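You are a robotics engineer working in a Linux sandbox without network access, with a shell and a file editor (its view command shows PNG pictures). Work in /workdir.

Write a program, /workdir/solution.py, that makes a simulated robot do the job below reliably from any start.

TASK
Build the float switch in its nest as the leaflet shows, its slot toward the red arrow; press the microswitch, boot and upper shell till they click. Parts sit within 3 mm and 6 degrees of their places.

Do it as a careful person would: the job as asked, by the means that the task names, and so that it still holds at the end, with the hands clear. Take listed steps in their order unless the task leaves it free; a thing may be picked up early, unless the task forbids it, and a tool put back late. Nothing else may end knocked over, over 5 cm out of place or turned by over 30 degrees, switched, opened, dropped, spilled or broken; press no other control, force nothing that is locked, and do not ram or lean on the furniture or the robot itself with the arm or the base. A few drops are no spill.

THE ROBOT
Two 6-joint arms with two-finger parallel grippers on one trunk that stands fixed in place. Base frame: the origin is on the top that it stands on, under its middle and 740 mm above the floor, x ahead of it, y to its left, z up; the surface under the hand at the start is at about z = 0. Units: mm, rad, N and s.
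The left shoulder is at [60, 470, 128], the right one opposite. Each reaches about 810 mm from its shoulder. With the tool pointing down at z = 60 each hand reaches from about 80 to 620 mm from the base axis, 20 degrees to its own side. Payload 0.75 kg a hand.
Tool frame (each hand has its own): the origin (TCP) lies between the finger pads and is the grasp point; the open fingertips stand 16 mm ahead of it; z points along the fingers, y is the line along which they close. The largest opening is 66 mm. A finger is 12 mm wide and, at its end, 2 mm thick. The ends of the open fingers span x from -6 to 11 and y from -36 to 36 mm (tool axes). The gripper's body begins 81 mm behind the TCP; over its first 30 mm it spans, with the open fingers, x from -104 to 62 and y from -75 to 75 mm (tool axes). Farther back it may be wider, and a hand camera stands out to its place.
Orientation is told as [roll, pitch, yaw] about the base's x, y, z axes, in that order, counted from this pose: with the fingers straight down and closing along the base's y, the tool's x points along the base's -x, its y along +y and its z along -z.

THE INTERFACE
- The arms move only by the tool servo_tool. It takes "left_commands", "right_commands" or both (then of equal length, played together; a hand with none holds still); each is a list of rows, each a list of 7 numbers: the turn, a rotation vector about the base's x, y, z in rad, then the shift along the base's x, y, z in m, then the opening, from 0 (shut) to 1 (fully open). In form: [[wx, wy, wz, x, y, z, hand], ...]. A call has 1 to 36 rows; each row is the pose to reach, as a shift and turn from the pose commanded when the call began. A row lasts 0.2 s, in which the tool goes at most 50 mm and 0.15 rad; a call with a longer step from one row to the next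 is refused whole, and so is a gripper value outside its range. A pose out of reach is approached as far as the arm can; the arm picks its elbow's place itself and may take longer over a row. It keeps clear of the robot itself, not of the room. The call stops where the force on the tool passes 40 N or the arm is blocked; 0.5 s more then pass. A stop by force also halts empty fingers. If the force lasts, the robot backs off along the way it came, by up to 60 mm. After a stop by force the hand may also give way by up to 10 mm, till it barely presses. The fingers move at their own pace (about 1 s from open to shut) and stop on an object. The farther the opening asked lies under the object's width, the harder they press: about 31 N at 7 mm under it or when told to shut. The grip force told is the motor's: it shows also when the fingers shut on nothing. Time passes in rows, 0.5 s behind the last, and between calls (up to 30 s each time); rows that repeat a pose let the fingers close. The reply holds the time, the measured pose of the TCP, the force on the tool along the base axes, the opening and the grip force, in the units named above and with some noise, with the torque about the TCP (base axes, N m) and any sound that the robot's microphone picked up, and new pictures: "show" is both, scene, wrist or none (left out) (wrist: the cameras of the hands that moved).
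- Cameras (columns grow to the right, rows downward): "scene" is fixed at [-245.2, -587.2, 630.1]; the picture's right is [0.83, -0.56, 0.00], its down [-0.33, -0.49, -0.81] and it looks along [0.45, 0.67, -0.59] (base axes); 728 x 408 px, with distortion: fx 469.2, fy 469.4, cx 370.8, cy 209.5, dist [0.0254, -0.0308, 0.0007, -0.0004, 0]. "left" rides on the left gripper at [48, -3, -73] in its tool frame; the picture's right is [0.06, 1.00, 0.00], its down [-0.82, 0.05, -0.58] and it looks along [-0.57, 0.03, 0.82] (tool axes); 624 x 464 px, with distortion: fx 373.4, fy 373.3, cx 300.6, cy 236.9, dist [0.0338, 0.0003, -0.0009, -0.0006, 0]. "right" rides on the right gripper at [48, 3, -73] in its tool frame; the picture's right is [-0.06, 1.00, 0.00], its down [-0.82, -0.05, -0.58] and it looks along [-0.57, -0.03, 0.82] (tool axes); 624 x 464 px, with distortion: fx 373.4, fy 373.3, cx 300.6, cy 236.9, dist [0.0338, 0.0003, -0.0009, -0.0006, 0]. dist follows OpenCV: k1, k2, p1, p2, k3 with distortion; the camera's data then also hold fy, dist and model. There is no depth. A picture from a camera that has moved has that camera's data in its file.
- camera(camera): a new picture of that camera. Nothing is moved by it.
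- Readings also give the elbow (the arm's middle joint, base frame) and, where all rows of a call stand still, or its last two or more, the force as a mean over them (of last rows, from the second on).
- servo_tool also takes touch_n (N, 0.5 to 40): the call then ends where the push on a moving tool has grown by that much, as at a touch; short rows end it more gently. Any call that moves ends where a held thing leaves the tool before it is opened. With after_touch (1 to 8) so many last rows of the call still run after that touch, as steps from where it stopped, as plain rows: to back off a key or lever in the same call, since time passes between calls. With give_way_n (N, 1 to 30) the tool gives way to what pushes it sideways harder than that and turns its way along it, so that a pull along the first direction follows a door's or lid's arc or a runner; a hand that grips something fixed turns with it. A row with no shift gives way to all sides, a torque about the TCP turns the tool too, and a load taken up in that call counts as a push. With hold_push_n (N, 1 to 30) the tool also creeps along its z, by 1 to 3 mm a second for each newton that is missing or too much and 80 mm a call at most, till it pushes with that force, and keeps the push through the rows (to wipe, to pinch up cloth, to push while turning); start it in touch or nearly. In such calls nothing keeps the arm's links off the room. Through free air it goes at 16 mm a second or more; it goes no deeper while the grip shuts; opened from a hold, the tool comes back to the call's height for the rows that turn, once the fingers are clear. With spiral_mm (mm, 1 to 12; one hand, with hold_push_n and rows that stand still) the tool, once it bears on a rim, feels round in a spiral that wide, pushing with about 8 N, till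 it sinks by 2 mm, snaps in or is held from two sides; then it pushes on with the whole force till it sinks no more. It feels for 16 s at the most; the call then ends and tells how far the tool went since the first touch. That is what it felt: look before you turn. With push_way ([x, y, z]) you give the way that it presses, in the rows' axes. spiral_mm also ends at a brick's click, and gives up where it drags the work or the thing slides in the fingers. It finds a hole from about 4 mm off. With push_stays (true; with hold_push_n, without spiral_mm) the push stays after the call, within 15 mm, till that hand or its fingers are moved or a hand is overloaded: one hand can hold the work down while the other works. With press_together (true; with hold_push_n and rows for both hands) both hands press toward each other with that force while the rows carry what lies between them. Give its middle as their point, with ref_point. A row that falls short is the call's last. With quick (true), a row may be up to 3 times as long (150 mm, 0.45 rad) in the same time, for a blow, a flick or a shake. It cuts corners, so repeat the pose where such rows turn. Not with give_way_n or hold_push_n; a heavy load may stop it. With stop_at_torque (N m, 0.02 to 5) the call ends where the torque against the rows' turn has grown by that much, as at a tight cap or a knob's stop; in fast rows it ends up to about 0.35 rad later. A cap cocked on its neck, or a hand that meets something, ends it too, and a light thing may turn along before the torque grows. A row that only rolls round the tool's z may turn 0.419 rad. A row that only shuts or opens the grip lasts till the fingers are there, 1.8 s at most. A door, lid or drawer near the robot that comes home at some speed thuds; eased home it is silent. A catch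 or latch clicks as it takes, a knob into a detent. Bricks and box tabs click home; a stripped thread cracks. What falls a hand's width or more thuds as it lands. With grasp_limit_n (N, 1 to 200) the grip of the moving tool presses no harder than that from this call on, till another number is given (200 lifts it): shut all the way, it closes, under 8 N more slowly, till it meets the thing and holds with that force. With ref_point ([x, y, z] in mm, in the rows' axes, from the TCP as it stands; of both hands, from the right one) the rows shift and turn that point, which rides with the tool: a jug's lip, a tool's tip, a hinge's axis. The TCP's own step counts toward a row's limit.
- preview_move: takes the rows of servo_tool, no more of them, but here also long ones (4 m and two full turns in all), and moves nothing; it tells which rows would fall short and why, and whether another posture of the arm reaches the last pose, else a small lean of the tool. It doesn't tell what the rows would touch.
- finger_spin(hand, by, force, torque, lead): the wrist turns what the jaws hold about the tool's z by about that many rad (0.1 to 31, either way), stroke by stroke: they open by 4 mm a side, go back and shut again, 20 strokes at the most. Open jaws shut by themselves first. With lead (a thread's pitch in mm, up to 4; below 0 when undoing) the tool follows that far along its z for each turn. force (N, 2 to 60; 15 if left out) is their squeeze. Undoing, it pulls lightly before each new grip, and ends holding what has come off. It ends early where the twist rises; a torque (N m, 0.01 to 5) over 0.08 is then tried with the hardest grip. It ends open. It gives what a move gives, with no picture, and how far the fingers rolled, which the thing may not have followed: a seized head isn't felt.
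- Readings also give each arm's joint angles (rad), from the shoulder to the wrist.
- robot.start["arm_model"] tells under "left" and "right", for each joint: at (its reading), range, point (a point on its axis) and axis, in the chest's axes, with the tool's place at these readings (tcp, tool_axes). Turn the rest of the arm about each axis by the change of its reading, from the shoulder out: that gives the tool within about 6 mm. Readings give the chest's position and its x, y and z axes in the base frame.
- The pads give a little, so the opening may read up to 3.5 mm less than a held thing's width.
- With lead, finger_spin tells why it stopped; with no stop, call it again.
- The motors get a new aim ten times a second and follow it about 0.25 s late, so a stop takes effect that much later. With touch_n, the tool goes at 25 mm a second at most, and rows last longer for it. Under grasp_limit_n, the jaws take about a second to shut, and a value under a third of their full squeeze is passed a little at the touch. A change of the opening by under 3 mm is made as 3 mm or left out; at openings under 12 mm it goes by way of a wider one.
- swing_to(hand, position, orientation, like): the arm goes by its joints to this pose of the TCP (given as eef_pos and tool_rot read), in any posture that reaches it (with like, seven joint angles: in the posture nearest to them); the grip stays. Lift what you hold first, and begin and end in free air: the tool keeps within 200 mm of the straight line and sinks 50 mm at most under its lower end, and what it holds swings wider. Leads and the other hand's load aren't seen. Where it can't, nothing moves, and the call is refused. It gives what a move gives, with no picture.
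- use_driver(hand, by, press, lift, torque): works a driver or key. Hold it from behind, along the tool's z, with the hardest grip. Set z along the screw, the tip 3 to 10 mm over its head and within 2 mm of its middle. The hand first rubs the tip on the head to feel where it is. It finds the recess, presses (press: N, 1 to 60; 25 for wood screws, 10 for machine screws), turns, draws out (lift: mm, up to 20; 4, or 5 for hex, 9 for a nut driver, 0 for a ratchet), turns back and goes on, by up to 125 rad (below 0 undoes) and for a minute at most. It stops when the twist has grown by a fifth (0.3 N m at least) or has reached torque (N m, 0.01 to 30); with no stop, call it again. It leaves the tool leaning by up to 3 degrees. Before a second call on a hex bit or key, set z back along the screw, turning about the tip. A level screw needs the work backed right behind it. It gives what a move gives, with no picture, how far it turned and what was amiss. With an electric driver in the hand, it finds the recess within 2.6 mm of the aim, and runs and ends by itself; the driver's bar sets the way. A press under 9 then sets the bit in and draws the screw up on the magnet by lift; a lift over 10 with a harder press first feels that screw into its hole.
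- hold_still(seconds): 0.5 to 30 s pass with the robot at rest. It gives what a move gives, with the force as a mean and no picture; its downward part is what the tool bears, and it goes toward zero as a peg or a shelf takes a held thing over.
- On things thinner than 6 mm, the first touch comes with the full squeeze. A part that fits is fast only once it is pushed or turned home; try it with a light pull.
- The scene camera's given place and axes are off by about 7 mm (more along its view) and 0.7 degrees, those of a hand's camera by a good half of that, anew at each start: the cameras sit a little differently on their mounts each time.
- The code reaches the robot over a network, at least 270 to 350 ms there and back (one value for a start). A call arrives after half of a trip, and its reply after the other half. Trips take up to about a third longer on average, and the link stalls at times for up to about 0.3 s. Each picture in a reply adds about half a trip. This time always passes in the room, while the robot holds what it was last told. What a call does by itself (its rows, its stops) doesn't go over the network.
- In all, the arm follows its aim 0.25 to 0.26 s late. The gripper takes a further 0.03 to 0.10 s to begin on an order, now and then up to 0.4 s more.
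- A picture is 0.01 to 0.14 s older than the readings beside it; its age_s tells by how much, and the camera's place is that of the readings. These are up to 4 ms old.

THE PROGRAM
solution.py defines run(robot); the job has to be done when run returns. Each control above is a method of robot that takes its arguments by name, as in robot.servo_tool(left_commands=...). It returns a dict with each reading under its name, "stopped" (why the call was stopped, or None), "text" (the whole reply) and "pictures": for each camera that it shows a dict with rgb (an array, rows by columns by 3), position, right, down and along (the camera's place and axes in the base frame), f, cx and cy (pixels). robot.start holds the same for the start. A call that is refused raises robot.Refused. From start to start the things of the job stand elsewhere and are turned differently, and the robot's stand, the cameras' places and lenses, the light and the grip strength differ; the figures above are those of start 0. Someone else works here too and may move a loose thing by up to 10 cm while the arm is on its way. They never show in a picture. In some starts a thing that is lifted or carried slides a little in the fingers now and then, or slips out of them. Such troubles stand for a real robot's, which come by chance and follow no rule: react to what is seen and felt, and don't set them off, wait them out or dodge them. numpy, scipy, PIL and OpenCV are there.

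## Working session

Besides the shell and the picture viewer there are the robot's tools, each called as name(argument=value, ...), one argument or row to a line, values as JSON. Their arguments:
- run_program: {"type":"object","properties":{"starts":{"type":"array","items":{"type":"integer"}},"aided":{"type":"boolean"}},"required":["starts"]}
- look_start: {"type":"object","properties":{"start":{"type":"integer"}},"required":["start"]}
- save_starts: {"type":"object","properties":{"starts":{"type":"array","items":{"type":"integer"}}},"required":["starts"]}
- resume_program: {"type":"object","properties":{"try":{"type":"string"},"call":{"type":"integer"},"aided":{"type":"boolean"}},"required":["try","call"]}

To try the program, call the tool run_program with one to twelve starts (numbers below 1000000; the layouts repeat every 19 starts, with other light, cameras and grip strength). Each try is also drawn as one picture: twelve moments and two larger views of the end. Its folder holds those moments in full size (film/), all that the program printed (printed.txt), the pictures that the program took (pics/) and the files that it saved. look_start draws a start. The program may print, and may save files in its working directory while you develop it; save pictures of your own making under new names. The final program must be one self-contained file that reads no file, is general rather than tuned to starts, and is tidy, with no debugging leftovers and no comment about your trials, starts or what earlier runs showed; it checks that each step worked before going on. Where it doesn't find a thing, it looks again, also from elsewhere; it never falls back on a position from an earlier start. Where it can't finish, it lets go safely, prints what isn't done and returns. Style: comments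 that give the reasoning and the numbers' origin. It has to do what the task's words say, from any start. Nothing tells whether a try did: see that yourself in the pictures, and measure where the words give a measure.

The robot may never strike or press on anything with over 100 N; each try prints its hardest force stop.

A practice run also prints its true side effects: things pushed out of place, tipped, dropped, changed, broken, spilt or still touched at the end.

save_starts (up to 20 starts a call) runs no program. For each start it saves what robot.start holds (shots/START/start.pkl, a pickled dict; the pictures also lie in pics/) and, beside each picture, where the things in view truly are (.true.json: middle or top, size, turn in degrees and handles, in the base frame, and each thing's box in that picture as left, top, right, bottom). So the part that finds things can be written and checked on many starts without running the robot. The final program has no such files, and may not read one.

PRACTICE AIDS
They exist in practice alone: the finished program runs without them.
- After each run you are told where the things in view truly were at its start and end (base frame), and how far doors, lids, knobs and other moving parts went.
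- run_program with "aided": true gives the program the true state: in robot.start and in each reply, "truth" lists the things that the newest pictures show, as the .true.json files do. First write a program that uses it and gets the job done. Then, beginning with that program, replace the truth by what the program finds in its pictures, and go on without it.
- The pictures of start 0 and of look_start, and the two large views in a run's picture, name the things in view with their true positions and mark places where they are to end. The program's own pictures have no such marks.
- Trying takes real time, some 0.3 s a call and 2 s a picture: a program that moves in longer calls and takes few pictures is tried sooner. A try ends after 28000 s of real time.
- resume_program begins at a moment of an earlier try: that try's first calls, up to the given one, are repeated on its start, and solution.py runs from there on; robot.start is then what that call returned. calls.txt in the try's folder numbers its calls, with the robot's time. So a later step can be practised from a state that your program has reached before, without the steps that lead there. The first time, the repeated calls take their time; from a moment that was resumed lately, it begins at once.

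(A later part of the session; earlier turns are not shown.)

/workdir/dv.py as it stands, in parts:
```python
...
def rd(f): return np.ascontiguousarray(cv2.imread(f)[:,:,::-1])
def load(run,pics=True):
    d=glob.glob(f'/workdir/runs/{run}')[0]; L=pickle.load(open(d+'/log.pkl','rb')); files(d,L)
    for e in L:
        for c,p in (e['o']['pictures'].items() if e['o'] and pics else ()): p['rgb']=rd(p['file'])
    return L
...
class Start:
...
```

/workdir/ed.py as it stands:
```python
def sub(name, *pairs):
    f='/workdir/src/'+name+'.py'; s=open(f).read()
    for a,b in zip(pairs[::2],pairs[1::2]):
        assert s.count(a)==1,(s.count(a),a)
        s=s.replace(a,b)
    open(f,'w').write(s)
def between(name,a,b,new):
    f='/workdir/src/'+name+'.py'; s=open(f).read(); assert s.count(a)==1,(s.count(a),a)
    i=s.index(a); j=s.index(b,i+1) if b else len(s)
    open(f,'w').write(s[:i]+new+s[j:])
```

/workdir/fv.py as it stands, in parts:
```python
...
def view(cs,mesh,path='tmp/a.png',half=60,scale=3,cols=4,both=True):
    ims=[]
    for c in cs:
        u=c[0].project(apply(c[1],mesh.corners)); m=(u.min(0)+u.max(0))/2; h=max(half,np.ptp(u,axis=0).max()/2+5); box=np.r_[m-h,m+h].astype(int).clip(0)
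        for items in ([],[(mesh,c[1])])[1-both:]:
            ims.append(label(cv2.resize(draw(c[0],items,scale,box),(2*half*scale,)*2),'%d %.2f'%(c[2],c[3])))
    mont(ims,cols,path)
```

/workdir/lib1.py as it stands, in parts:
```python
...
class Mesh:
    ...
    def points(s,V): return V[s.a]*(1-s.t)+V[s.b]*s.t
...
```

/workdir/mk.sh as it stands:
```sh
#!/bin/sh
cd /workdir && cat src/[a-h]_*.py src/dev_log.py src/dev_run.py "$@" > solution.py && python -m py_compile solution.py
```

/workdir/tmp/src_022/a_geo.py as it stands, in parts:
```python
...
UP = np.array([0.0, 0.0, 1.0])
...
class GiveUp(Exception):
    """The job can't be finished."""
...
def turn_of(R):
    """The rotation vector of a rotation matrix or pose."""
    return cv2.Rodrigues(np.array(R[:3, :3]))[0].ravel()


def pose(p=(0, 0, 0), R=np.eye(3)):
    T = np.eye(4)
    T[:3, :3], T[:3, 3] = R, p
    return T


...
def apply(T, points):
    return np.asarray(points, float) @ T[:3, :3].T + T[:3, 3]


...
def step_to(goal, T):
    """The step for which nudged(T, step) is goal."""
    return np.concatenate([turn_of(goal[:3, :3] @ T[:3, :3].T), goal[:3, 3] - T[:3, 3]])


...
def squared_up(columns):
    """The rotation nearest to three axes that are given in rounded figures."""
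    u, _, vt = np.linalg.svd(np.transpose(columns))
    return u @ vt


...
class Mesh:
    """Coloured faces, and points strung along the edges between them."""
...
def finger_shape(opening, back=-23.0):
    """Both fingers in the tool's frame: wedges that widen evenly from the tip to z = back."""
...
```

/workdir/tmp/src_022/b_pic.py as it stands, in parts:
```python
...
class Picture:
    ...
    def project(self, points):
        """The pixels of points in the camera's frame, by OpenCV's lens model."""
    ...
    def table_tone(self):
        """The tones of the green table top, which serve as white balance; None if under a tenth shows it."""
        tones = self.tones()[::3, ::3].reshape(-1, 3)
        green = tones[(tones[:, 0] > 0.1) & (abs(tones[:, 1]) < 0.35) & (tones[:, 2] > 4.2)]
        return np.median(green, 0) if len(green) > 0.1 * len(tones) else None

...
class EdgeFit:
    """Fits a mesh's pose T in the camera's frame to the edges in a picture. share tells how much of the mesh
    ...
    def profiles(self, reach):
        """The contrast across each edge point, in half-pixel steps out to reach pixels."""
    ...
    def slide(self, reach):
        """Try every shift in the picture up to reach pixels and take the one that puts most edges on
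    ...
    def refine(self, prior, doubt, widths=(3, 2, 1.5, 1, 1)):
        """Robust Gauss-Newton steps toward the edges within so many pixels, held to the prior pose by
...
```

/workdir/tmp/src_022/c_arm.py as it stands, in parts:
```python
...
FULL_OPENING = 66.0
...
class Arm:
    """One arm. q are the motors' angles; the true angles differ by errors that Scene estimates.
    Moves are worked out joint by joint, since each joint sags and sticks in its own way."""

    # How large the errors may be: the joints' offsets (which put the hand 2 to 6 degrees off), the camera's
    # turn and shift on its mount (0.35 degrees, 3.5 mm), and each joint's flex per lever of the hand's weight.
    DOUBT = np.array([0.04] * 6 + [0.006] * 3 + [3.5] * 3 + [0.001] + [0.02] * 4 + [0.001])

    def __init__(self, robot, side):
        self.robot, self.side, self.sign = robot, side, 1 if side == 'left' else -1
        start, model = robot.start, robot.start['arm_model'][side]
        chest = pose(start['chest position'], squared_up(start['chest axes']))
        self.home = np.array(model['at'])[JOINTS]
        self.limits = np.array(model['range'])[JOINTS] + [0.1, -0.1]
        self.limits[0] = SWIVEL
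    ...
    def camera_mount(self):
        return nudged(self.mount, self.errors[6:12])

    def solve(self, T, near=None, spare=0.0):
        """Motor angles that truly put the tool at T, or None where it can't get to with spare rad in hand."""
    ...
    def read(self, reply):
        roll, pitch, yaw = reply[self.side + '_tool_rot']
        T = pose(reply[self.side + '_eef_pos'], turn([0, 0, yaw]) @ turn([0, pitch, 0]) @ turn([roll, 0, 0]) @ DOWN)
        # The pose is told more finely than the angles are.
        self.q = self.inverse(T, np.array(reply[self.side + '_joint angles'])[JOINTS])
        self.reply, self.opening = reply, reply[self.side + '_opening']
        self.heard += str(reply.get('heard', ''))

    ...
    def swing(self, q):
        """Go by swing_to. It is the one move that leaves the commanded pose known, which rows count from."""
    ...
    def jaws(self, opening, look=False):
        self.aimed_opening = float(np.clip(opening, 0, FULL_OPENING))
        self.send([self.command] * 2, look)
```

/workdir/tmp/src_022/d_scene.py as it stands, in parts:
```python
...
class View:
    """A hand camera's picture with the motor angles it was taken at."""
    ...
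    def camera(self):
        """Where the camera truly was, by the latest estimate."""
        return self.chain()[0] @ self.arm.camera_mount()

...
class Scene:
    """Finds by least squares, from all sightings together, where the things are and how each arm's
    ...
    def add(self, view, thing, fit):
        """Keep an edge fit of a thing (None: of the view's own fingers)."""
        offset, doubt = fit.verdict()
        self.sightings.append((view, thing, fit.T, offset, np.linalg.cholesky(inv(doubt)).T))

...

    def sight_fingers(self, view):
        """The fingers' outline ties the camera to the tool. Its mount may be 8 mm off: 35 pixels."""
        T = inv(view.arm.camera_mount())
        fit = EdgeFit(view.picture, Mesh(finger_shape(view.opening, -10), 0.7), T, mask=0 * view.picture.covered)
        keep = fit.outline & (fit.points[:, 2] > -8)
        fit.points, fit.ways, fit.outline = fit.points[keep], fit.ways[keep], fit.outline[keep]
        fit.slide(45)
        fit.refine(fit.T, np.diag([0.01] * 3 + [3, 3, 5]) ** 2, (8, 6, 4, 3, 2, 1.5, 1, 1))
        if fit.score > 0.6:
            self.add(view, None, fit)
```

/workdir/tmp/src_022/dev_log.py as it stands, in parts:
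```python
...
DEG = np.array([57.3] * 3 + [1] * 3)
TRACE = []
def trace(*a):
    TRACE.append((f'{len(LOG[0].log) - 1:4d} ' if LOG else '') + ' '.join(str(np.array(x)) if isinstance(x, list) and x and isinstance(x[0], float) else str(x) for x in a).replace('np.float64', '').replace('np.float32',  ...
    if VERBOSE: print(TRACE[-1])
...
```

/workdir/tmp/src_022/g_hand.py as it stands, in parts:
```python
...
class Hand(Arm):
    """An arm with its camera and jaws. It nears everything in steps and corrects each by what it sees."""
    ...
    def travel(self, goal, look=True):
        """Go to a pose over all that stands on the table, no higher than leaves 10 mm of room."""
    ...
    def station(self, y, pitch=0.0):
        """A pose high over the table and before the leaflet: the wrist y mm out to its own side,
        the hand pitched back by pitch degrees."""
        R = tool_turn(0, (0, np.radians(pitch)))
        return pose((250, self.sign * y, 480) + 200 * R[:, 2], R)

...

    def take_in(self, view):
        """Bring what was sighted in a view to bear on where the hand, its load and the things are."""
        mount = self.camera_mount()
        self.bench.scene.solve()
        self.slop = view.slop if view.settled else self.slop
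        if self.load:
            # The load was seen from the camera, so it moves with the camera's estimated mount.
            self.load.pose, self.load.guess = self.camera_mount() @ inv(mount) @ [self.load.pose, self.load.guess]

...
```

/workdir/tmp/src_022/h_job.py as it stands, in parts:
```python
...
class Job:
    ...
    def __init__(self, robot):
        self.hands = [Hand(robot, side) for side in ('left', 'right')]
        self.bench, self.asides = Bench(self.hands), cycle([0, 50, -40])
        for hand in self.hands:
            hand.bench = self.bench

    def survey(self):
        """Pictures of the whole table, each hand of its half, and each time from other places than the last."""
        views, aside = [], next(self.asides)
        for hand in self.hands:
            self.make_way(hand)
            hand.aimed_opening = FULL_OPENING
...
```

View /workdir/tmp/m.png

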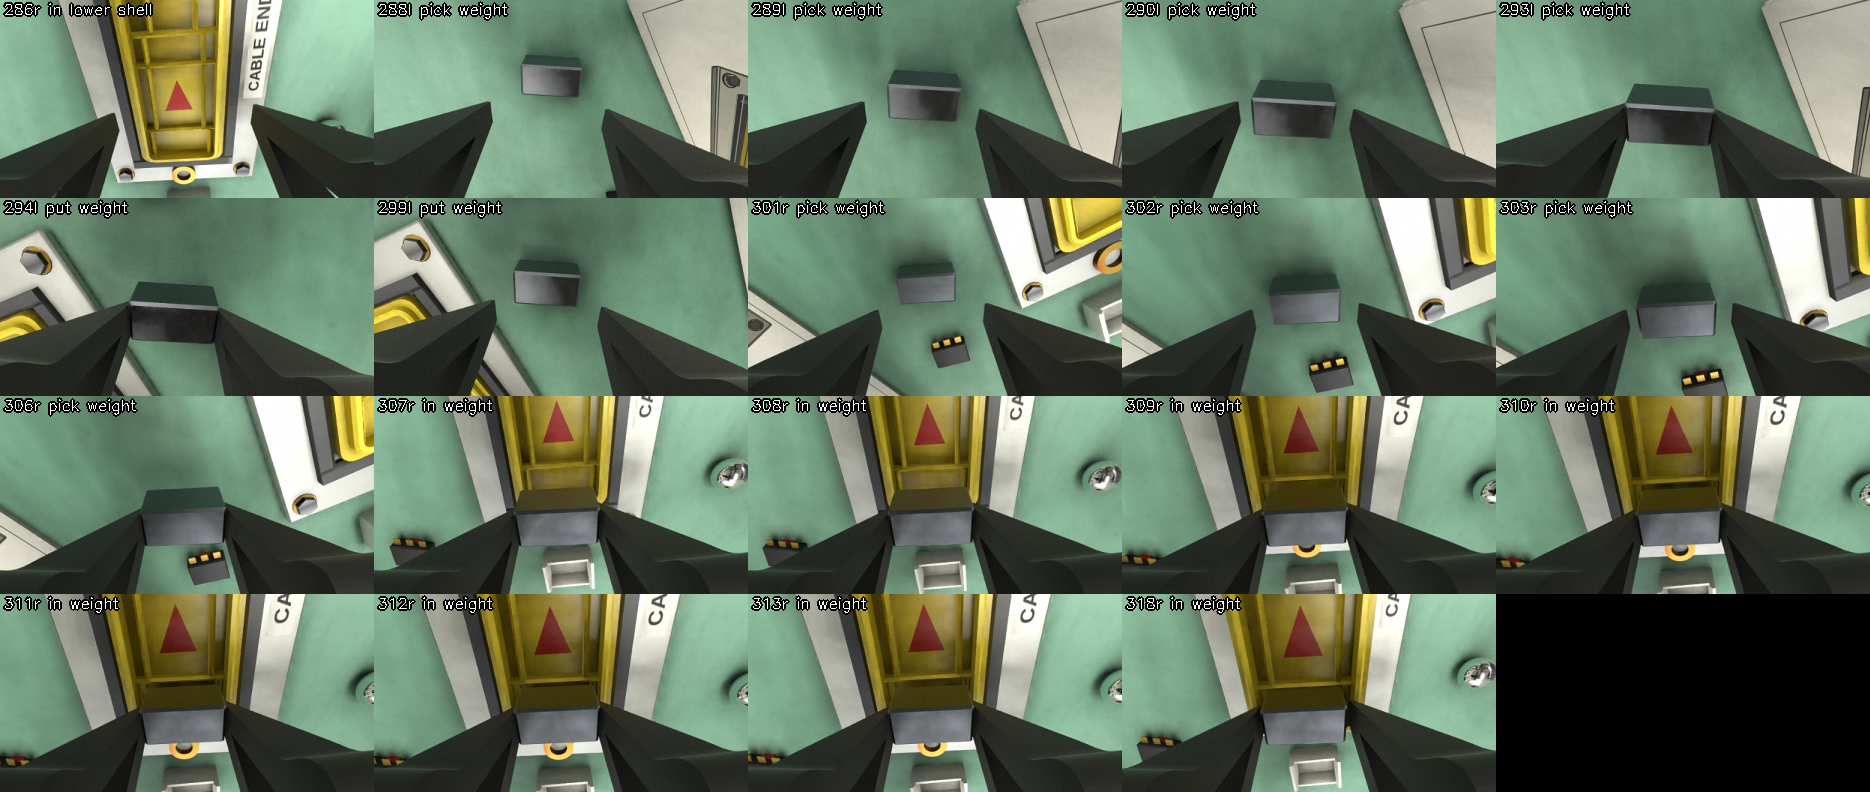

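save_starts(
  starts=[1020,1021,1022,1023,1024,1025,1026,1027,1028,1029,1030,1031,1032,1033,1034,1035,1036,1037,1038,1039],
)

```text
shots/1020: start.pkl, pics/000_scene.true.json, pics/000_right.true.json, pics/000_left.true.json
shots/1021: start.pkl, pics/000_scene.true.json, pics/000_right.true.json, pics/000_left.true.json
shots/1022: start.pkl, pics/000_scene.true.json, pics/000_right.true.json, pics/000_left.true.json
shots/1023: start.pkl, pics/000_scene.true.json, pics/000_right.true.json, pics/000_left.true.json
shots/1024: start.pkl, pics/000_scene.true.json, pics/000_right.true.json, pics/000_left.true.json
shots/1025: start.pkl, pics/000_scene.true.json, pics/000_right.true.json, pics/000_left.true.json
shots/1026: start.pkl, pics/000_scene.true.json, pics/000_right.true.json, pics/000_left.true.json
shots/1027: start.pkl, pics/000_scene.true.json, pics/000_right.true.json, pics/000_left.true.json
shots/1028: start.pkl, pics/000_scene.true.json, pics/000_right.true.json, pics/000_left.true.json
shots/1029: start.pkl, pics/000_scene.true.json, pics/000_right.true.json, pics/000_left.true.json
shots/1030: start.pkl, pics/000_scene.true.json, pics/000_right.true.json, pics/000_left.true.json
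shots/1031: start.pkl, pics/000_scene.true.json, pics/000_right.true.json, pics/000_left.true.json
shots/1032: start.pkl, pics/000_scene.true.json, pics/000_right.true.json, pics/000_left.true.json
shots/1033: start.pkl, pics/000_scene.true.json, pics/000_right.true.json, pics/000_left.true.json
shots/1034: start.pkl, pics/000_scene.true.json, pics/000_right.true.json, pics/000_left.true.json
shots/1035: start.pkl, pics/000_scene.true.json, pics/000_right.true.json, pics/000_left.true.json
shots/1036: start.pkl, pics/000_scene.true.json, pics/000_right.true.json, pics/000_left.true.json
shots/1037: start.pkl, pics/000_scene.true.json, pics/000_right.true.json, pics/000_left.true.json
shots/1038: start.pkl, pics/000_scene.true.json, pics/000_right.true.json, pics/000_left.true.json
shots/1039: start.pkl, pics/000_scene.true.json, pics/000_right.true.json, pics/000_left.true.json
```

save_starts(
  starts=[1040,1041,1042,1043,1044,1045,1046,1047,1048,1049,1050,1051,1052,1053,1054,1055,1056,1057,1058,1059],
)

```text
shots/1040: start.pkl, pics/000_scene.true.json, pics/000_right.true.json, pics/000_left.true.json
shots/1041: start.pkl, pics/000_scene.true.json, pics/000_right.true.json, pics/000_left.true.json
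shots/1042: start.pkl, pics/000_scene.true.json, pics/000_right.true.json, pics/000_left.true.json
shots/1043: start.pkl, pics/000_scene.true.json, pics/000_right.true.json, pics/000_left.true.json
shots/1044: start.pkl, pics/000_scene.true.json, pics/000_right.true.json, pics/000_left.true.json
shots/1045: start.pkl, pics/000_scene.true.json, pics/000_right.true.json, pics/000_left.true.json
shots/1046: start.pkl, pics/000_scene.true.json, pics/000_right.true.json, pics/000_left.true.json
shots/1047: start.pkl, pics/000_scene.true.json, pics/000_right.true.json, pics/000_left.true.json
shots/1048: start.pkl, pics/000_scene.true.json, pics/000_right.true.json, pics/000_left.true.json
shots/1049: start.pkl, pics/000_scene.true.json, pics/000_right.true.json, pics/000_left.true.json
shots/1050: start.pkl, pics/000_scene.true.json, pics/000_right.true.json, pics/000_left.true.json
shots/1051: start.pkl, pics/000_scene.true.json, pics/000_right.true.json, pics/000_left.true.json
shots/1052: start.pkl, pics/000_scene.true.json, pics/000_right.true.json, pics/000_left.true.json
shots/1053: start.pkl, pics/000_scene.true.json, pics/000_right.true.json, pics/000_left.true.json
shots/1054: start.pkl, pics/000_scene.true.json, pics/000_right.true.json, pics/000_left.true.json
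shots/1055: start.pkl, pics/000_scene.true.json, pics/000_right.true.json, pics/000_left.true.json
shots/1056: start.pkl, pics/000_scene.true.json, pics/000_right.true.json, pics/000_left.true.json
shots/1057: start.pkl, pics/000_scene.true.json, pics/000_right.true.json, pics/000_left.true.json
shots/1058: start.pkl, pics/000_scene.true.json, pics/000_right.true.json, pics/000_left.true.json
shots/1059: start.pkl, pics/000_scene.true.json, pics/000_right.true.json, pics/000_left.true.json
```

```bash
cd /workdir
cat > fing.py <<'E'
# finger pictures of saved starts and of runs
from dv import *
def cases(runs=True,shots=True):
    if shots:
      for d in sorted(glob.glob('shots/*'),key=lambda d:int(d.split('/')[1])):
        st=pickle.load(open(d+'/start.pkl','rb')); R=type('R',(),dict(start=st))
        for s in ('left','right'):
            a=Arm(R,s); yield d.split('/')[1]+s[0],a
    if runs:
      seen=set()
      for d in sorted(glob.glob('runs/0[12]*/log.pkl'))[::-1]:
        run=d.split('/')[1]; k=run.split('start')[1]
        if k in seen: continue
        L=load(run,False)
        if L[0]['o']['clock']>1 or len(L)<8 or 'left' not in L[3]['o']['pictures']: continue
        seen.add(k)
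        for i,s in ((3,'left'),(4,'left'),(5,'right'),(6,'right')):
            a=Arm(Start(L),s); p=L[i]['o']['pictures'][s]; p['rgb']=rd(p['file']); a.read(L[i]['o']); yield f'r{k}{s[0]}{int(a.opening+.5)}',a
E
python - <<E
from fing import *
def one(view,dz):
    T=pose(UP*dz)@inv(view.arm.camera_mount())
    fit = EdgeFit(view.picture, Mesh(finger_shape(view.opening, -10), 0.7), T, mask=0 * view.picture.covered)
    keep = fit.outline & (fit.points[:, 2] > -8)
    fit.points, fit.ways, fit.outline = fit.points[keep], fit.ways[keep], fit.outline[keep]
    fit.slide(60)
    return fit.refine(fit.T, np.diag([0.01] * 3 + [3, 3, 5]) ** 2, (8, 6, 4, 3, 2, 1.5, 1, 1))
out=[]
t=time.time()
for n,a in cases():
    v=View(a); F=[one(v,dz) for dz in (0,-6,6,-12,12,-18,18)]; b=max(F,key=lambda f:f.score)
    e=step_to(b.T,inv(a.mount))*DEG
    out.append((n,b.score,F[0].score,e))
    if b.score<0.85 or F[0].score<b.score-0.03: print(n,[round(f.score,2) for f in F],e)
pickle.dump(out,open('tmp/fing.pkl','wb'))
E=np.array([o[3] for o in out]); np.set_printoptions(precision=2)
print(len(out),time.time()-t,E.mean(0),E.std(0),E.min(0),E.max(0)); print(np.percentile([o[1] for o in out],[0,1,5,25,50,100]))
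E
```

```text
1r [0.73, 0.73, 0.99, 0.67, 0.99, 0.39, 0.99] [-0.2  0.3 -0.4 -0.6 -1.6 12. ]
9l [0.81, 0.81, 0.99, 0.81, 0.99, 0.51, 0.99] [-0.  -0.4  0.1  1.7 -1.5  6.5]
13r [0.76, 0.98, 0.76, 0.98, 0.36, 0.58, 0.56] [-0.2  0.2  0.  -0.9  2.9 -9. ]
16l [0.8, 0.4, 0.98, 0.41, 0.98, 0.5, 0.75] [ 0.2 -0.4  0.2 -0.1  2.2  8.8]
1001r [0.65, 0.97, 0.61, 0.97, 0.45, 0.97, 0.35] [ -0.2   0.    0.1   4.5  -2.7 -10.7]
1004l [0.56, 0.96, 0.67, 0.96, 0.5, 0.74, 0.53] [ 0.1 -0.1  0.2 -2.8 -2.3 -7.8]
1008r [0.73, 0.99, 0.65, 0.99, 0.57, 0.74, 0.44] [-0.2  0.3  0.   4.8 -0.4 -9. ]
1011l [0.63, 0.99, 0.6, 0.99, 0.44, 0.99, 0.44] [  0.   -0.3   0.2  -0.3  -2.  -11.8]
1020r [0.65, 0.97, 0.47, 0.97, 0.55, 0.72, 0.55] [-0.   0.   0.2  5.8  4.9 -8.7]
1022r [0.68, 1.0, 0.62, 1.0, 0.54, 1.0, 0.38] [  0.1   0.1  -0.6  -2.8   2.9 -11.6]
1024l [0.78, 0.78, 0.99, 0.68, 0.99, 0.7, 0.99] [ 0.1 -0.   0.2 -1.1  0.   8.9]
1027r [0.7, 0.99, 0.7, 0.99, 0.48, 0.76, 0.49] [-0.1  0.3 -0.1  5.5 -1.8 -6.7]
1031l [0.77, 0.77, 0.99, 0.7, 0.99, 0.41, 0.99] [ 0.  -0.1  0.2 -3.7 -2.2 10.7]
1034l [0.74, 0.99, 0.67, 0.99, 0.51, 0.72, 0.56] [-0.1 -0.3  0.6 -1.8 -0.7 -6.9]
1038r [0.8, 0.75, 1.0, 0.73, 1.0, 0.53, 1.0] [-0.   0.1 -0.2  2.2 -2.6  8.8]
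1040l [0.71, 0.99, 0.71, 0.99, 0.71, 0.74, 0.55] [ 0.2 -0.3  0.1 -0.5  7.6 -6.8]
1042l [0.56, 0.45, 0.42, 0.98, 0.43, 0.98, 0.39] [ -0.   -0.5  -0.1   1.3   3.  -13.7]
1043r [0.78, 0.98, 0.7, 0.98, 0.59, 0.73, 0.34] [ 0.2  0.2  0.1  0.7 -1.9 -5.6]
1048l [0.57, 0.99, 0.58, 0.99, 0.41, 0.73, 0.29] [  0.3  -0.2  -0.   -2.9  -4.1 -11.4]
1050l [0.8, 0.8, 0.99, 0.74, 0.99, 0.73, 0.66] [ 0.3 -0.2  0.  -2.2 -2.   7.9]
1055r [0.73, 0.73, 0.4, 0.98, 0.33, 0.99, 0.47] [  0.2   0.1  -0.2  -4.4   1.2 -13.8]
1058r [0.79, 0.99, 0.8, 0.99, 0.56, 0.73, 0.52] [ 0.3  0.3 -0.1  4.5  3.6 -4.7]
r65r30 [0.61, 0.62, 0.99, 0.62, 0.99, 0.73, 0.99] [ 0.3  0.3 -0.3  0.6  4.2 15. ]
r65r66 [0.69, 0.69, 0.99, 0.47, 0.99, 0.32, 0.99] [ 0.2  0.4 -0.3  0.6  4.1 14.9]
r56l66 [0.57, 0.99, 0.56, 0.99, 0.56, 0.99, 0.4] [ 0.  -0.2 -0.2  0.2  1.  -9.8]
r46l66 [0.79, 0.79, 0.99, 0.79, 0.99, 0.62, 0.99] [-0.  -0.2  0.6  0.6  0.8  7.4]
r27l66 [0.71, 0.99, 0.56, 0.99, 0.4, 0.76, 0.41] [  0.1  -0.2  -0.1  -0.5  -5.4 -11.6]
r26l66 [0.3, 0.99, 0.63, 0.99, 0.28, 0.61, 0.23] [-0.1 -0.3 -0.5 -0.2 -2.7 -8. ]
r16l66 [0.79, 0.79, 0.95, 0.79, 0.96, 0.61, 0.64] [ 0.2 -0.5  0.2 -0.1  2.1  8.9]
r1r66 [0.73, 0.73, 0.99, 0.65, 0.99, 0.44, 0.99] [-0.2  0.3 -0.4 -0.6 -1.6 12. ]
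398 98.45566916465759 [ 0.09 -0.03  0.03  0.2   0.65 -1.36] [0.21 0.27 0.26 2.65 2.58 5.02] [ -0.55  -0.6   -0.63  -7.46  -5.76 -13.77] [ 0.7   0.55  0.78  7.45  8.03 15.04]
[0.93 0.96 0.97 0.99 0.99 1.  ]
```

```bash
cd /workdir && python - <<'E'
from ed import *
between('d_scene',"    def sight_fingers(self, view):",None,'''    def sight_fingers(self, view):
        """The fingers' outline ties the camera to the tool; tells whether it is seen. The camera may sit 10 mm off
        sideways, which is 50 pixels, and 20 mm along its view, which changes their size more than one fit takes up."""
        mesh, fits = Mesh(finger_shape(view.opening, -10), 0.7), []
        for farther in range(-18, 19, 6):
            T = pose(UP * farther) @ inv(view.arm.camera_mount())
            fit = EdgeFit(view.picture, mesh, T, mask=0 * view.picture.covered)
            keep = fit.outline & (fit.points[:, 2] > -8)
            fit.points, fit.ways, fit.outline = fit.points[keep], fit.ways[keep], fit.outline[keep]
            fit.slide(60)
            fits.append(fit.refine(fit.T, np.diag([0.01] * 3 + [3, 3, 5]) ** 2, (8, 6, 4, 3, 2, 1.5, 1, 1)))
        fit = max(fits, key=lambda fit: fit.score)
        trace('    fingers', round(fit.score, 2), step_to(fit.T, inv(view.arm.mount)) * DEG)
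        # The right fit has over 90 % of the outline on contrast; with one of its four long edges astray, about 75 %.
        if fit.score > 0.85:
            self.add(view, None, fit)
            self.solve()
        return fit.score > 0.85
''')
sub('c_arm',"(0.35 degrees, 3.5 mm), and each joint's flex","(0.35 degrees, 5 mm), and each joint's flex","[0.006] * 3 + [3.5] * 3","[0.006] * 3 + [5] * 3")
sub('h_job','''        for hand in self.hands:
            hand.swing(hand.solve(hand.station(360)))
        for hand in self.hands:
            for opening in (30, FULL_OPENING):
                hand.jaws(opening, look=True)
                bench.scene.sight_fingers(View(hand))
                bench.scene.solve()
''','''        for hand in self.hands:
            hand.swing(hand.solve(hand.station(360)))
        for hand in self.hands:
            hand.see_fingers()
''')
sub('g_hand','''    def take_in(self, view):''','''    def see_fingers(self):
        """See its own fingers, half and fully open; if they don't stand out, against another background."""
        for pitch in (16, 28, None):
            seen = False
            for opening in (30, FULL_OPENING):
                self.jaws(opening, look=True)
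                seen |= self.bench.scene.sight_fingers(View(self))
            if seen:
                return
    def take_in(self, view):''')
between('g_hand',"        for pitch in (16, 28, None):","    def take_in",'''        for pitch in (0, 16, 28):
            if pitch:
                self.travel(self.station(360, pitch), look=False)
            seen = False
            for opening in (30, FULL_OPENING):
                self.jaws(opening, look=True)
                seen |= self.bench.scene.sight_fingers(View(self))
            if seen:
                return
        raise GiveUp(f'the {self.side} camera does not show its fingers')

''')
E
./mk.sh; python - <<E
from fing import *
bad=0
for n,a in cases():
    if n.startswith('r65') or n in ('1r','1055r','1042l','1020r'):
        S=Scene([a]); v=View(a); ok=S.sight_fingers(v); print(n,ok,TRACE[-1],step_to(inv(a.camera_mount()),S.sightings[0][2])*DEG)
h=Hand(type('R',(),dict(start=pickle.load(open('shots/0/start.pkl','rb')))),'left')
print([h.solve(h.station(360,p)) for p in (0,16,28)])
E
```

```text
1r True     fingers 0.99 [-0.2  0.3 -0.4 -0.6 -1.6 12. ] [ 0.1 -0.1  0.1  0.   0.  -0.1]
1020r True     fingers 0.97 [-0.   0.   0.2  5.8  4.9 -8.7] [-0.  0. -0. -0. -0.  0.]
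1042l True     fingers 0.98 [ -0.   -0.5  -0.1   1.3   3.  -13.7] [-0.   0.2  0.  -0.  -0.   0.1]
1055r True     fingers 0.99 [  0.2   0.1  -0.2  -4.4   1.2 -13.8] [-0.1 -0.1  0.   0.  -0.   0.1]
r65l30 True     fingers 0.99 [-0.1 -0.1  0.5 -2.7  3.2  0.9] [ 0.   0.  -0.2 -0.   0.  -0. ]
r65l66 True     fingers 0.99 [-0.3 -0.1  0.4 -2.7  3.3  0.6] [ 0.1  0.  -0.1  0.  -0.   0. ]
r65r30 True     fingers 0.99 [ 0.3  0.3 -0.3  0.6  4.2 15. ] [-0.2 -0.2  0.1  0.   0.  -0.4]
r65r66 True     fingers 0.99 [ 0.2  0.4 -0.3  0.6  4.1 14.9] [-0.1 -0.2  0.1  0.   0.  -0.1]
[array([ 0.5, -0.4,  1.8,  0. ,  1.8,  0.5]), array([ 0.5, -0.4,  1.8,  0.2,  2. ,  0.6]), None]
```

save_starts(
  starts=[1060,1061,1062,1063,1064,1065,1066,1067,1068,1069,1070,1071,1072,1073,1074,1075,1076,1077,1078,1079],
)

```text
shots/1060: start.pkl, pics/000_scene.true.json, pics/000_right.true.json, pics/000_left.true.json
shots/1061: start.pkl, pics/000_scene.true.json, pics/000_right.true.json, pics/000_left.true.json
shots/1062: start.pkl, pics/000_scene.true.json, pics/000_right.true.json, pics/000_left.true.json
shots/1063: start.pkl, pics/000_scene.true.json, pics/000_right.true.json, pics/000_left.true.json
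shots/1064: start.pkl, pics/000_scene.true.json, pics/000_right.true.json, pics/000_left.true.json
shots/1065: start.pkl, pics/000_scene.true.json, pics/000_right.true.json, pics/000_left.true.json
shots/1066: start.pkl, pics/000_scene.true.json, pics/000_right.true.json, pics/000_left.true.json
shots/1067: start.pkl, pics/000_scene.true.json, pics/000_right.true.json, pics/000_left.true.json
shots/1068: start.pkl, pics/000_scene.true.json, pics/000_right.true.json, pics/000_left.true.json
shots/1069: start.pkl, pics/000_scene.true.json, pics/000_right.true.json, pics/000_left.true.json
shots/1070: start.pkl, pics/000_scene.true.json, pics/000_right.true.json, pics/000_left.true.json
shots/1071: start.pkl, pics/000_scene.true.json, pics/000_right.true.json, pics/000_left.true.json
shots/1072: start.pkl, pics/000_scene.true.json, pics/000_right.true.json, pics/000_left.true.json
shots/1073: start.pkl, pics/000_scene.true.json, pics/000_right.true.json, pics/000_left.true.json
shots/1074: start.pkl, pics/000_scene.true.json, pics/000_right.true.json, pics/000_left.true.json
shots/1075: start.pkl, pics/000_scene.true.json, pics/000_right.true.json, pics/000_left.true.json
shots/1076: start.pkl, pics/000_scene.true.json, pics/000_right.true.json, pics/000_left.true.json
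shots/1077: start.pkl, pics/000_scene.true.json, pics/000_right.true.json, pics/000_left.true.json
shots/1078: start.pkl, pics/000_scene.true.json, pics/000_right.true.json, pics/000_left.true.json
shots/1079: start.pkl, pics/000_scene.true.json, pics/000_right.true.json, pics/000_left.true.json
```

save_starts(
  starts=[1080,1081,1082,1083,1084,1085,1086,1087,1088,1089,1090,1091,1092,1093,1094,1095,1096,1097,1098,1099],
)

```text
shots/1080: start.pkl, pics/000_scene.true.json, pics/000_right.true.json, pics/000_left.true.json
shots/1081: start.pkl, pics/000_scene.true.json, pics/000_right.true.json, pics/000_left.true.json
shots/1082: start.pkl, pics/000_scene.true.json, pics/000_right.true.json, pics/000_left.true.json
shots/1083: start.pkl, pics/000_scene.true.json, pics/000_right.true.json, pics/000_left.true.json
shots/1084: start.pkl, pics/000_scene.true.json, pics/000_right.true.json, pics/000_left.true.json
shots/1085: start.pkl, pics/000_scene.true.json, pics/000_right.true.json, pics/000_left.true.json
shots/1086: start.pkl, pics/000_scene.true.json, pics/000_right.true.json, pics/000_left.true.json
shots/1087: start.pkl, pics/000_scene.true.json, pics/000_right.true.json, pics/000_left.true.json
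shots/1088: start.pkl, pics/000_scene.true.json, pics/000_right.true.json, pics/000_left.true.json
shots/1089: start.pkl, pics/000_scene.true.json, pics/000_right.true.json, pics/000_left.true.json
shots/1090: start.pkl, pics/000_scene.true.json, pics/000_right.true.json, pics/000_left.true.json
shots/1091: start.pkl, pics/000_scene.true.json, pics/000_right.true.json, pics/000_left.true.json
shots/1092: start.pkl, pics/000_scene.true.json, pics/000_right.true.json, pics/000_left.true.json
shots/1093: start.pkl, pics/000_scene.true.json, pics/000_right.true.json, pics/000_left.true.json
shots/1094: start.pkl, pics/000_scene.true.json, pics/000_right.true.json, pics/000_left.true.json
shots/1095: start.pkl, pics/000_scene.true.json, pics/000_right.true.json, pics/000_left.true.json
shots/1096: start.pkl, pics/000_scene.true.json, pics/000_right.true.json, pics/000_left.true.json
shots/1097: start.pkl, pics/000_scene.true.json, pics/000_right.true.json, pics/000_left.true.json
shots/1098: start.pkl, pics/000_scene.true.json, pics/000_right.true.json, pics/000_left.true.json
shots/1099: start.pkl, pics/000_scene.true.json, pics/000_right.true.json, pics/000_left.true.json
```

save_starts(
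  starts=[1100,1101,1102,1103,1104,1105,1106,1107,1108,1109,1110,1111,1112,1113,1114,1115,1116,1117,1118,1119],
)

```text
shots/1100: start.pkl, pics/000_scene.true.json, pics/000_right.true.json, pics/000_left.true.json
shots/1101: start.pkl, pics/000_scene.true.json, pics/000_right.true.json, pics/000_left.true.json
shots/1102: start.pkl, pics/000_scene.true.json, pics/000_right.true.json, pics/000_left.true.json
shots/1103: start.pkl, pics/000_scene.true.json, pics/000_right.true.json, pics/000_left.true.json
shots/1104: start.pkl, pics/000_scene.true.json, pics/000_right.true.json, pics/000_left.true.json
shots/1105: start.pkl, pics/000_scene.true.json, pics/000_right.true.json, pics/000_left.true.json
shots/1106: start.pkl, pics/000_scene.true.json, pics/000_right.true.json, pics/000_left.true.json
shots/1107: start.pkl, pics/000_scene.true.json, pics/000_right.true.json, pics/000_left.true.json
shots/1108: start.pkl, pics/000_scene.true.json, pics/000_right.true.json, pics/000_left.true.json
shots/1109: start.pkl, pics/000_scene.true.json, pics/000_right.true.json, pics/000_left.true.json
shots/1110: start.pkl, pics/000_scene.true.json, pics/000_right.true.json, pics/000_left.true.json
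shots/1111: start.pkl, pics/000_scene.true.json, pics/000_right.true.json, pics/000_left.true.json
shots/1112: start.pkl, pics/000_scene.true.json, pics/000_right.true.json, pics/000_left.true.json
shots/1113: start.pkl, pics/000_scene.true.json, pics/000_right.true.json, pics/000_left.true.json
shots/1114: start.pkl, pics/000_scene.true.json, pics/000_right.true.json, pics/000_left.true.json
shots/1115: start.pkl, pics/000_scene.true.json, pics/000_right.true.json, pics/000_left.true.json
shots/1116: start.pkl, pics/000_scene.true.json, pics/000_right.true.json, pics/000_left.true.json
shots/1117: start.pkl, pics/000_scene.true.json, pics/000_right.true.json, pics/000_left.true.json
shots/1118: start.pkl, pics/000_scene.true.json, pics/000_right.true.json, pics/000_left.true.json
shots/1119: start.pkl, pics/000_scene.true.json, pics/000_right.true.json, pics/000_left.true.json
```

save_starts(
  starts=[1120,1121,1122,1123,1124,1125,1126,1127,1128,1129,1130,1131,1132,1133,1134,1135,1136,1137,1138,1139],
)

```text
shots/1120: start.pkl, pics/000_scene.true.json, pics/000_right.true.json, pics/000_left.true.json
shots/1121: start.pkl, pics/000_scene.true.json, pics/000_right.true.json, pics/000_left.true.json
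shots/1122: start.pkl, pics/000_scene.true.json, pics/000_right.true.json, pics/000_left.true.json
shots/1123: start.pkl, pics/000_scene.true.json, pics/000_right.true.json, pics/000_left.true.json
shots/1124: start.pkl, pics/000_scene.true.json, pics/000_right.true.json, pics/000_left.true.json
shots/1125: start.pkl, pics/000_scene.true.json, pics/000_right.true.json, pics/000_left.true.json
shots/1126: start.pkl, pics/000_scene.true.json, pics/000_right.true.json, pics/000_left.true.json
shots/1127: start.pkl, pics/000_scene.true.json, pics/000_right.true.json, pics/000_left.true.json
shots/1128: start.pkl, pics/000_scene.true.json, pics/000_right.true.json, pics/000_left.true.json
shots/1129: start.pkl, pics/000_scene.true.json, pics/000_right.true.json, pics/000_left.true.json
shots/1130: start.pkl, pics/000_scene.true.json, pics/000_right.true.json, pics/000_left.true.json
shots/1131: start.pkl, pics/000_scene.true.json, pics/000_right.true.json, pics/000_left.true.json
shots/1132: start.pkl, pics/000_scene.true.json, pics/000_right.true.json, pics/000_left.true.json
shots/1133: start.pkl, pics/000_scene.true.json, pics/000_right.true.json, pics/000_left.true.json
shots/1134: start.pkl, pics/000_scene.true.json, pics/000_right.true.json, pics/000_left.true.json
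shots/1135: start.pkl, pics/000_scene.true.json, pics/000_right.true.json, pics/000_left.true.json
shots/1136: start.pkl, pics/000_scene.true.json, pics/000_right.true.json, pics/000_left.true.json
shots/1137: start.pkl, pics/000_scene.true.json, pics/000_right.true.json, pics/000_left.true.json
shots/1138: start.pkl, pics/000_scene.true.json, pics/000_right.true.json, pics/000_left.true.json
shots/1139: start.pkl, pics/000_scene.true.json, pics/000_right.true.json, pics/000_left.true.json
```

save_starts(
  starts=[1140,1141,1142,1143,1144,1145,1146,1147,1148,1149,1150,1151,1152,1153,1154,1155,1156,1157,1158,1159],
)

```text
shots/1140: start.pkl, pics/000_scene.true.json, pics/000_right.true.json, pics/000_left.true.json
shots/1141: start.pkl, pics/000_scene.true.json, pics/000_right.true.json, pics/000_left.true.json
shots/1142: start.pkl, pics/000_scene.true.json, pics/000_right.true.json, pics/000_left.true.json
shots/1143: start.pkl, pics/000_scene.true.json, pics/000_right.true.json, pics/000_left.true.json
shots/1144: start.pkl, pics/000_scene.true.json, pics/000_right.true.json, pics/000_left.true.json
shots/1145: start.pkl, pics/000_scene.true.json, pics/000_right.true.json, pics/000_left.true.json
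shots/1146: start.pkl, pics/000_scene.true.json, pics/000_right.true.json, pics/000_left.true.json
shots/1147: start.pkl, pics/000_scene.true.json, pics/000_right.true.json, pics/000_left.true.json
shots/1148: start.pkl, pics/000_scene.true.json, pics/000_right.true.json, pics/000_left.true.json
shots/1149: start.pkl, pics/000_scene.true.json, pics/000_right.true.json, pics/000_left.true.json
shots/1150: start.pkl, pics/000_scene.true.json, pics/000_right.true.json, pics/000_left.true.json
shots/1151: start.pkl, pics/000_scene.true.json, pics/000_right.true.json, pics/000_left.true.json
shots/1152: start.pkl, pics/000_scene.true.json, pics/000_right.true.json, pics/000_left.true.json
shots/1153: start.pkl, pics/000_scene.true.json, pics/000_right.true.json, pics/000_left.true.json
shots/1154: start.pkl, pics/000_scene.true.json, pics/000_right.true.json, pics/000_left.true.json
shots/1155: start.pkl, pics/000_scene.true.json, pics/000_right.true.json, pics/000_left.true.json
shots/1156: start.pkl, pics/000_scene.true.json, pics/000_right.true.json, pics/000_left.true.json
shots/1157: start.pkl, pics/000_scene.true.json, pics/000_right.true.json, pics/000_left.true.json
shots/1158: start.pkl, pics/000_scene.true.json, pics/000_right.true.json, pics/000_left.true.json
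shots/1159: start.pkl, pics/000_scene.true.json, pics/000_right.true.json, pics/000_left.true.json
```

save_starts(
  starts=[1160,1161,1162,1163,1164,1165,1166,1167,1168,1169,1170,1171,1172,1173,1174,1175,1176,1177,1178,1179],
)

```text
shots/1160: start.pkl, pics/000_scene.true.json, pics/000_right.true.json, pics/000_left.true.json
shots/1161: start.pkl, pics/000_scene.true.json, pics/000_right.true.json, pics/000_left.true.json
shots/1162: start.pkl, pics/000_scene.true.json, pics/000_right.true.json, pics/000_left.true.json
shots/1163: start.pkl, pics/000_scene.true.json, pics/000_right.true.json, pics/000_left.true.json
shots/1164: start.pkl, pics/000_scene.true.json, pics/000_right.true.json, pics/000_left.true.json
shots/1165: start.pkl, pics/000_scene.true.json, pics/000_right.true.json, pics/000_left.true.json
shots/1166: start.pkl, pics/000_scene.true.json, pics/000_right.true.json, pics/000_left.true.json
shots/1167: start.pkl, pics/000_scene.true.json, pics/000_right.true.json, pics/000_left.true.json
shots/1168: start.pkl, pics/000_scene.true.json, pics/000_right.true.json, pics/000_left.true.json
shots/1169: start.pkl, pics/000_scene.true.json, pics/000_right.true.json, pics/000_left.true.json
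shots/1170: start.pkl, pics/000_scene.true.json, pics/000_right.true.json, pics/000_left.true.json
shots/1171: start.pkl, pics/000_scene.true.json, pics/000_right.true.json, pics/000_left.true.json
shots/1172: start.pkl, pics/000_scene.true.json, pics/000_right.true.json, pics/000_left.true.json
shots/1173: start.pkl, pics/000_scene.true.json, pics/000_right.true.json, pics/000_left.true.json
shots/1174: start.pkl, pics/000_scene.true.json, pics/000_right.true.json, pics/000_left.true.json
shots/1175: start.pkl, pics/000_scene.true.json, pics/000_right.true.json, pics/000_left.true.json
shots/1176: start.pkl, pics/000_scene.true.json, pics/000_right.true.json, pics/000_left.true.json
shots/1177: start.pkl, pics/000_scene.true.json, pics/000_right.true.json, pics/000_left.true.json
shots/1178: start.pkl, pics/000_scene.true.json, pics/000_right.true.json, pics/000_left.true.json
shots/1179: start.pkl, pics/000_scene.true.json, pics/000_right.true.json, pics/000_left.true.json
```

save_starts(
  starts=[1180,1181,1182,1183,1184,1185,1186,1187,1188,1189,1190,1191,1192,1193,1194,1195,1196,1197,1198,1199],
)

```text
shots/1180: start.pkl, pics/000_scene.true.json, pics/000_right.true.json, pics/000_left.true.json
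shots/1181: start.pkl, pics/000_scene.true.json, pics/000_right.true.json, pics/000_left.true.json
shots/1182: start.pkl, pics/000_scene.true.json, pics/000_right.true.json, pics/000_left.true.json
shots/1183: start.pkl, pics/000_scene.true.json, pics/000_right.true.json, pics/000_left.true.json
shots/1184: start.pkl, pics/000_scene.true.json, pics/000_right.true.json, pics/000_left.true.json
shots/1185: start.pkl, pics/000_scene.true.json, pics/000_right.true.json, pics/000_left.true.json
shots/1186: start.pkl, pics/000_scene.true.json, pics/000_right.true.json, pics/000_left.true.json
shots/1187: start.pkl, pics/000_scene.true.json, pics/000_right.true.json, pics/000_left.true.json
shots/1188: start.pkl, pics/000_scene.true.json, pics/000_right.true.json, pics/000_left.true.json
shots/1189: start.pkl, pics/000_scene.true.json, pics/000_right.true.json, pics/000_left.true.json
shots/1190: start.pkl, pics/000_scene.true.json, pics/000_right.true.json, pics/000_left.true.json
shots/1191: start.pkl, pics/000_scene.true.json, pics/000_right.true.json, pics/000_left.true.json
shots/1192: start.pkl, pics/000_scene.true.json, pics/000_right.true.json, pics/000_left.true.json
shots/1193: start.pkl, pics/000_scene.true.json, pics/000_right.true.json, pics/000_left.true.json
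shots/1194: start.pkl, pics/000_scene.true.json, pics/000_right.true.json, pics/000_left.true.json
shots/1195: start.pkl, pics/000_scene.true.json, pics/000_right.true.json, pics/000_left.true.json
shots/1196: start.pkl, pics/000_scene.true.json, pics/000_right.true.json, pics/000_left.true.json
shots/1197: start.pkl, pics/000_scene.true.json, pics/000_right.true.json, pics/000_left.true.json
shots/1198: start.pkl, pics/000_scene.true.json, pics/000_right.true.json, pics/000_left.true.json
shots/1199: start.pkl, pics/000_scene.true.json, pics/000_right.true.json, pics/000_left.true.json
```

```bash
cd /workdir && python - <<'E'
from ed import *
sub('g_hand','''        for pitch in (0, 16, 28):
            if pitch:
                self.travel(self.station(360, pitch), look=False)
''','''        for y, pitch in ((360, 0), (260, 10), (160, 20)):
            if pitch:
                self.travel(self.station(y, pitch), look=False)
''')
E
./mk.sh; cat > extremes.py <<'E'
from dv import *
import json
rows={}
for d in sorted(glob.glob('shots/1???')):
    k=int(d.split('/')[1]); st=pickle.load(open(d+'/start.pkl','rb')); R=type('R',(),dict(start=st))
    for s in ('left','right'):
        a=Hand(R,s); S=Scene([a]); v=View(a); ok=S.sight_fingers(v)
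        assert all(a.solve(a.station(*p)) is not None for p in ((360, 0), (260, 10), (160, 20)))
        f=dict(ok=ok,score=float(TRACE[-1].split()[1]))
        e=step_to(inv(a.camera_mount()),inv(a.mount)); f.update(mx=e[3],my=e[4],mz=e[5],mrot=norm(e[:3])*57.3)
        t=v.picture.table_tone()
        if t is not None: f.update(green=t[0],warm=t[1],bright=t[2])
        g=v.picture.rgb.astype(np.float32).mean(2); f['noise']=np.median(abs(g-cv2.GaussianBlur(g,(0,0),1.2))[g>60])
        # sharpness: steepest gradient across finger outline
        if ok:
            fit=EdgeFit(v.picture,Mesh(finger_shape(v.opening,-10),.7),S.sightings[0][2],mask=0*v.picture.covered); kp=fit.outline&(fit.points[:,2]>-8); fit.points,fit.ways=fit.points[kp],fit.ways[kp]
            c=fit.profiles(5)[2]; f['sharp']=np.median(c.max(1)/c.sum(1))
        f['clip']=(v.picture.rgb.max(2)>250).mean(); f['f']=v.picture.focal[0]; f['k1']=v.picture.lens[0]
        err=[]
        for t in json.load(open(f'{d}/pics/000_{s}.true.json'))['things']:
            b=t.get('box')
            if b and 'leaflet' not in t['name'] and min(b[:2])>2 and b[2]<621 and b[3]<461:
                p=v.picture.project(apply(inv(v.camera()),np.array(t['centre'],float))); err.append(norm(p-[(b[0]+b[2])/2,(b[1]+b[3])/2]))
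        if err: f['off']=np.median(err)
        f['chest']=norm(np.array(st['chest position'])-[0,0,128]); f['ctilt']=norm(turn_of(squared_up(st['chest axes'])))*57.3
        rows[k,s[0]]=f
pickle.dump(rows,open('tmp/extremes.pkl','wb'))
for key in rows[1000,'l']:
    v=sorted((float(f[key]),f'{k}{s}') for (k,s),f in rows.items() if key in f)
    print(key,'med %.3f'%v[len(v)//2][0],' lo',[(n,round(x,3)) for x,n in v[:4]],' hi',[(n,round(x,3)) for x,n in v[-4:]])
E
python extremes.py; cat shots/1000/pics/000_left.true.json | cut -c1-500
```

```text
{"time_s": 0.0, "things": [{"name": "lower float shell", "centre": [282.0, 369.0, 8.0], "size": [110.0, 58.0, 15.0], "yaw": -102.0, "tilt": 0, "foot_top_z": [0.0, 15.0]}, {"name": "ballast weight", "centre": [367.0, 237.0, 12.0], "size": [18.0, 36.0, 24.0], "yaw": 157.0, "tilt": 0, "foot_top_z": [0.0, 24.0]}, {"name": "ball cage", "centre": [384.0, -17.0, 11.0], "size": [39.0, 28.0, 22.0], "yaw": -72.0, "tilt": 0, "foot_top_z": [0.0, 22.0]}, {"name": "steel ball", "centre": [400.0, 305.0, 10.0],Traceback (most recent call last):
  File "/workdir/extremes.py", line 7, in <module>
    a=Hand(R,s); S=Scene([a]); v=View(a); ok=S.sight_fingers(v)
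  File "core", line 632, in __init__
  File "core", line 637, in chain
TypeError: unsupported operand type(s) for -: 'NoneType' and 'float'
```

```bash
cd /workdir && python - <<'E'
from dv import *
np.set_printoptions(precision=3)
Q=[]
for d in sorted(glob.glob('shots/1???')):
    k=int(d.split('/')[1]); st=pickle.load(open(d+'/start.pkl','rb')); R=type('R',(),dict(start=st))
    for s in ('left','right'):
        Q.append(np.r_[st[s+'_joint angles'],st[s+'_eef_pos'],st[s+'_tool_rot']])
        try: a=Hand(R,s)
        except Exception as e: print(k,s,st[s+'_joint angles'],st[s+'_eef_pos'],st[s+'_tool_rot'],st['arm_model'][s]['at'],st['arm_model'][s]['tcp'])
Q=np.array(Q)
for j in (0,1): print(Q[j::2].min(0)); print(Q[j::2].max(0))
print(st['arm_model']['left'])
print(open('shots/1000/pics/000_left.true.json').read()[-700:])
E
```

```text
1189 left [0.988, 0.862, 0.0, 0.244, 0.0, 2.039, 0.986] [354.0, 24.1, 212.3] [0.004, 0.002, -0.001] [0.98751, 0.86254, 0.0, 0.2447, 0.00035, 2.03907, 0.98576] [354.1, 24.3, 84.4]
[  0.002  -0.241   0.      0.244  -0.002   1.491   0.002 268.5   -10.7   204.6     0.002   0.002  -0.002]
[  1.124   0.862   0.      1.73    0.002   2.039   1.122 421.7   469.7   340.6     0.014   0.012   0.002]
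[   0.002   -0.368    0.       0.265   -0.003    1.491    0.002  264.4   -470.3    204.5     -0.014    0.003   -0.002]
[  1.115   0.857   0.      1.836   0.003   2.033   1.114 446.3     0.3   340.4    -0.002   0.012   0.004]
{'at': [0.89954, 0.26442, 0.0, 1.27339, -0.00035, 1.61583, 0.89815], 'range': [[-3.05433, 3.05433], [-1.81514, 1.22173], [0.0, 0.0], [0.03491, 3.10669], [-3.05433, 3.05433], [-1.8326, 2.19911], [-3.05433, 3.05433]], 'point': [[60.0, 470.0, -48.0], [60.0, 470.0, 0.0], [60.0, 470.0, 0.0], [144.5, 363.6, 274.0], [268.8, 207.1, 280.7], [331.0, 128.8, 284.0], [330.2, 129.8, 179.2]], 'axis': [[0.0, 0.0, -1.0], [0.7831, 0.6219, 0.0], [0.0, 0.0, 0.0], [0.7831, 0.6219, 0.0], [-0.6216, 0.7826, -0.0331], [0.7831, 0.6219, 0.0004], [0.0072, -0.0096, 0.9999]], 'slides': [False, False, False, False, False, False, False], 'tcp': [329.6, 130.7, 84.2], 'tool_axes': [[-1.0, 0.0006, 0.0064], [0.0006, 1.0, 0.0096], [-0.0064, 0.0096, -0.9999]]}
: [19.0, 19.0, 19.0], "yaw": 92.0, "tilt": 0, "foot_top_z": [0.0, 19.0], "box": [175, -2, 206, 31]}, {"name": "microswitch", "centre": [214.0, 31.0, 6.0], "size": [12.0, 28.0, 20.0], "yaw": -135.0, "tilt": 90, "foot_top_z": [0.0, 12.0]}, {"name": "cable boot", "centre": [189.0, -27.0, 11.0], "size": [36.0, 20.0, 22.0], "yaw": -143.0, "tilt": 0, "foot_top_z": [0.0, 22.0]}, {"name": "upper float shell", "centre": [195.0, -125.0, 16.0], "size": [110.0, 58.0, 31.0], "yaw": -69.0, "tilt": 0, "foot_top_z": [0.0, 31.0]}, {"name": "float switch leaflet", "centre": [585.0, 138.0, 133.0], "size": [420.0, 193.0, 265.0], "yaw": -96.0, "tilt": 0, "foot_top_z": [0.0, 265.0], "box": [-31, 139, 274, 480]}]}
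```

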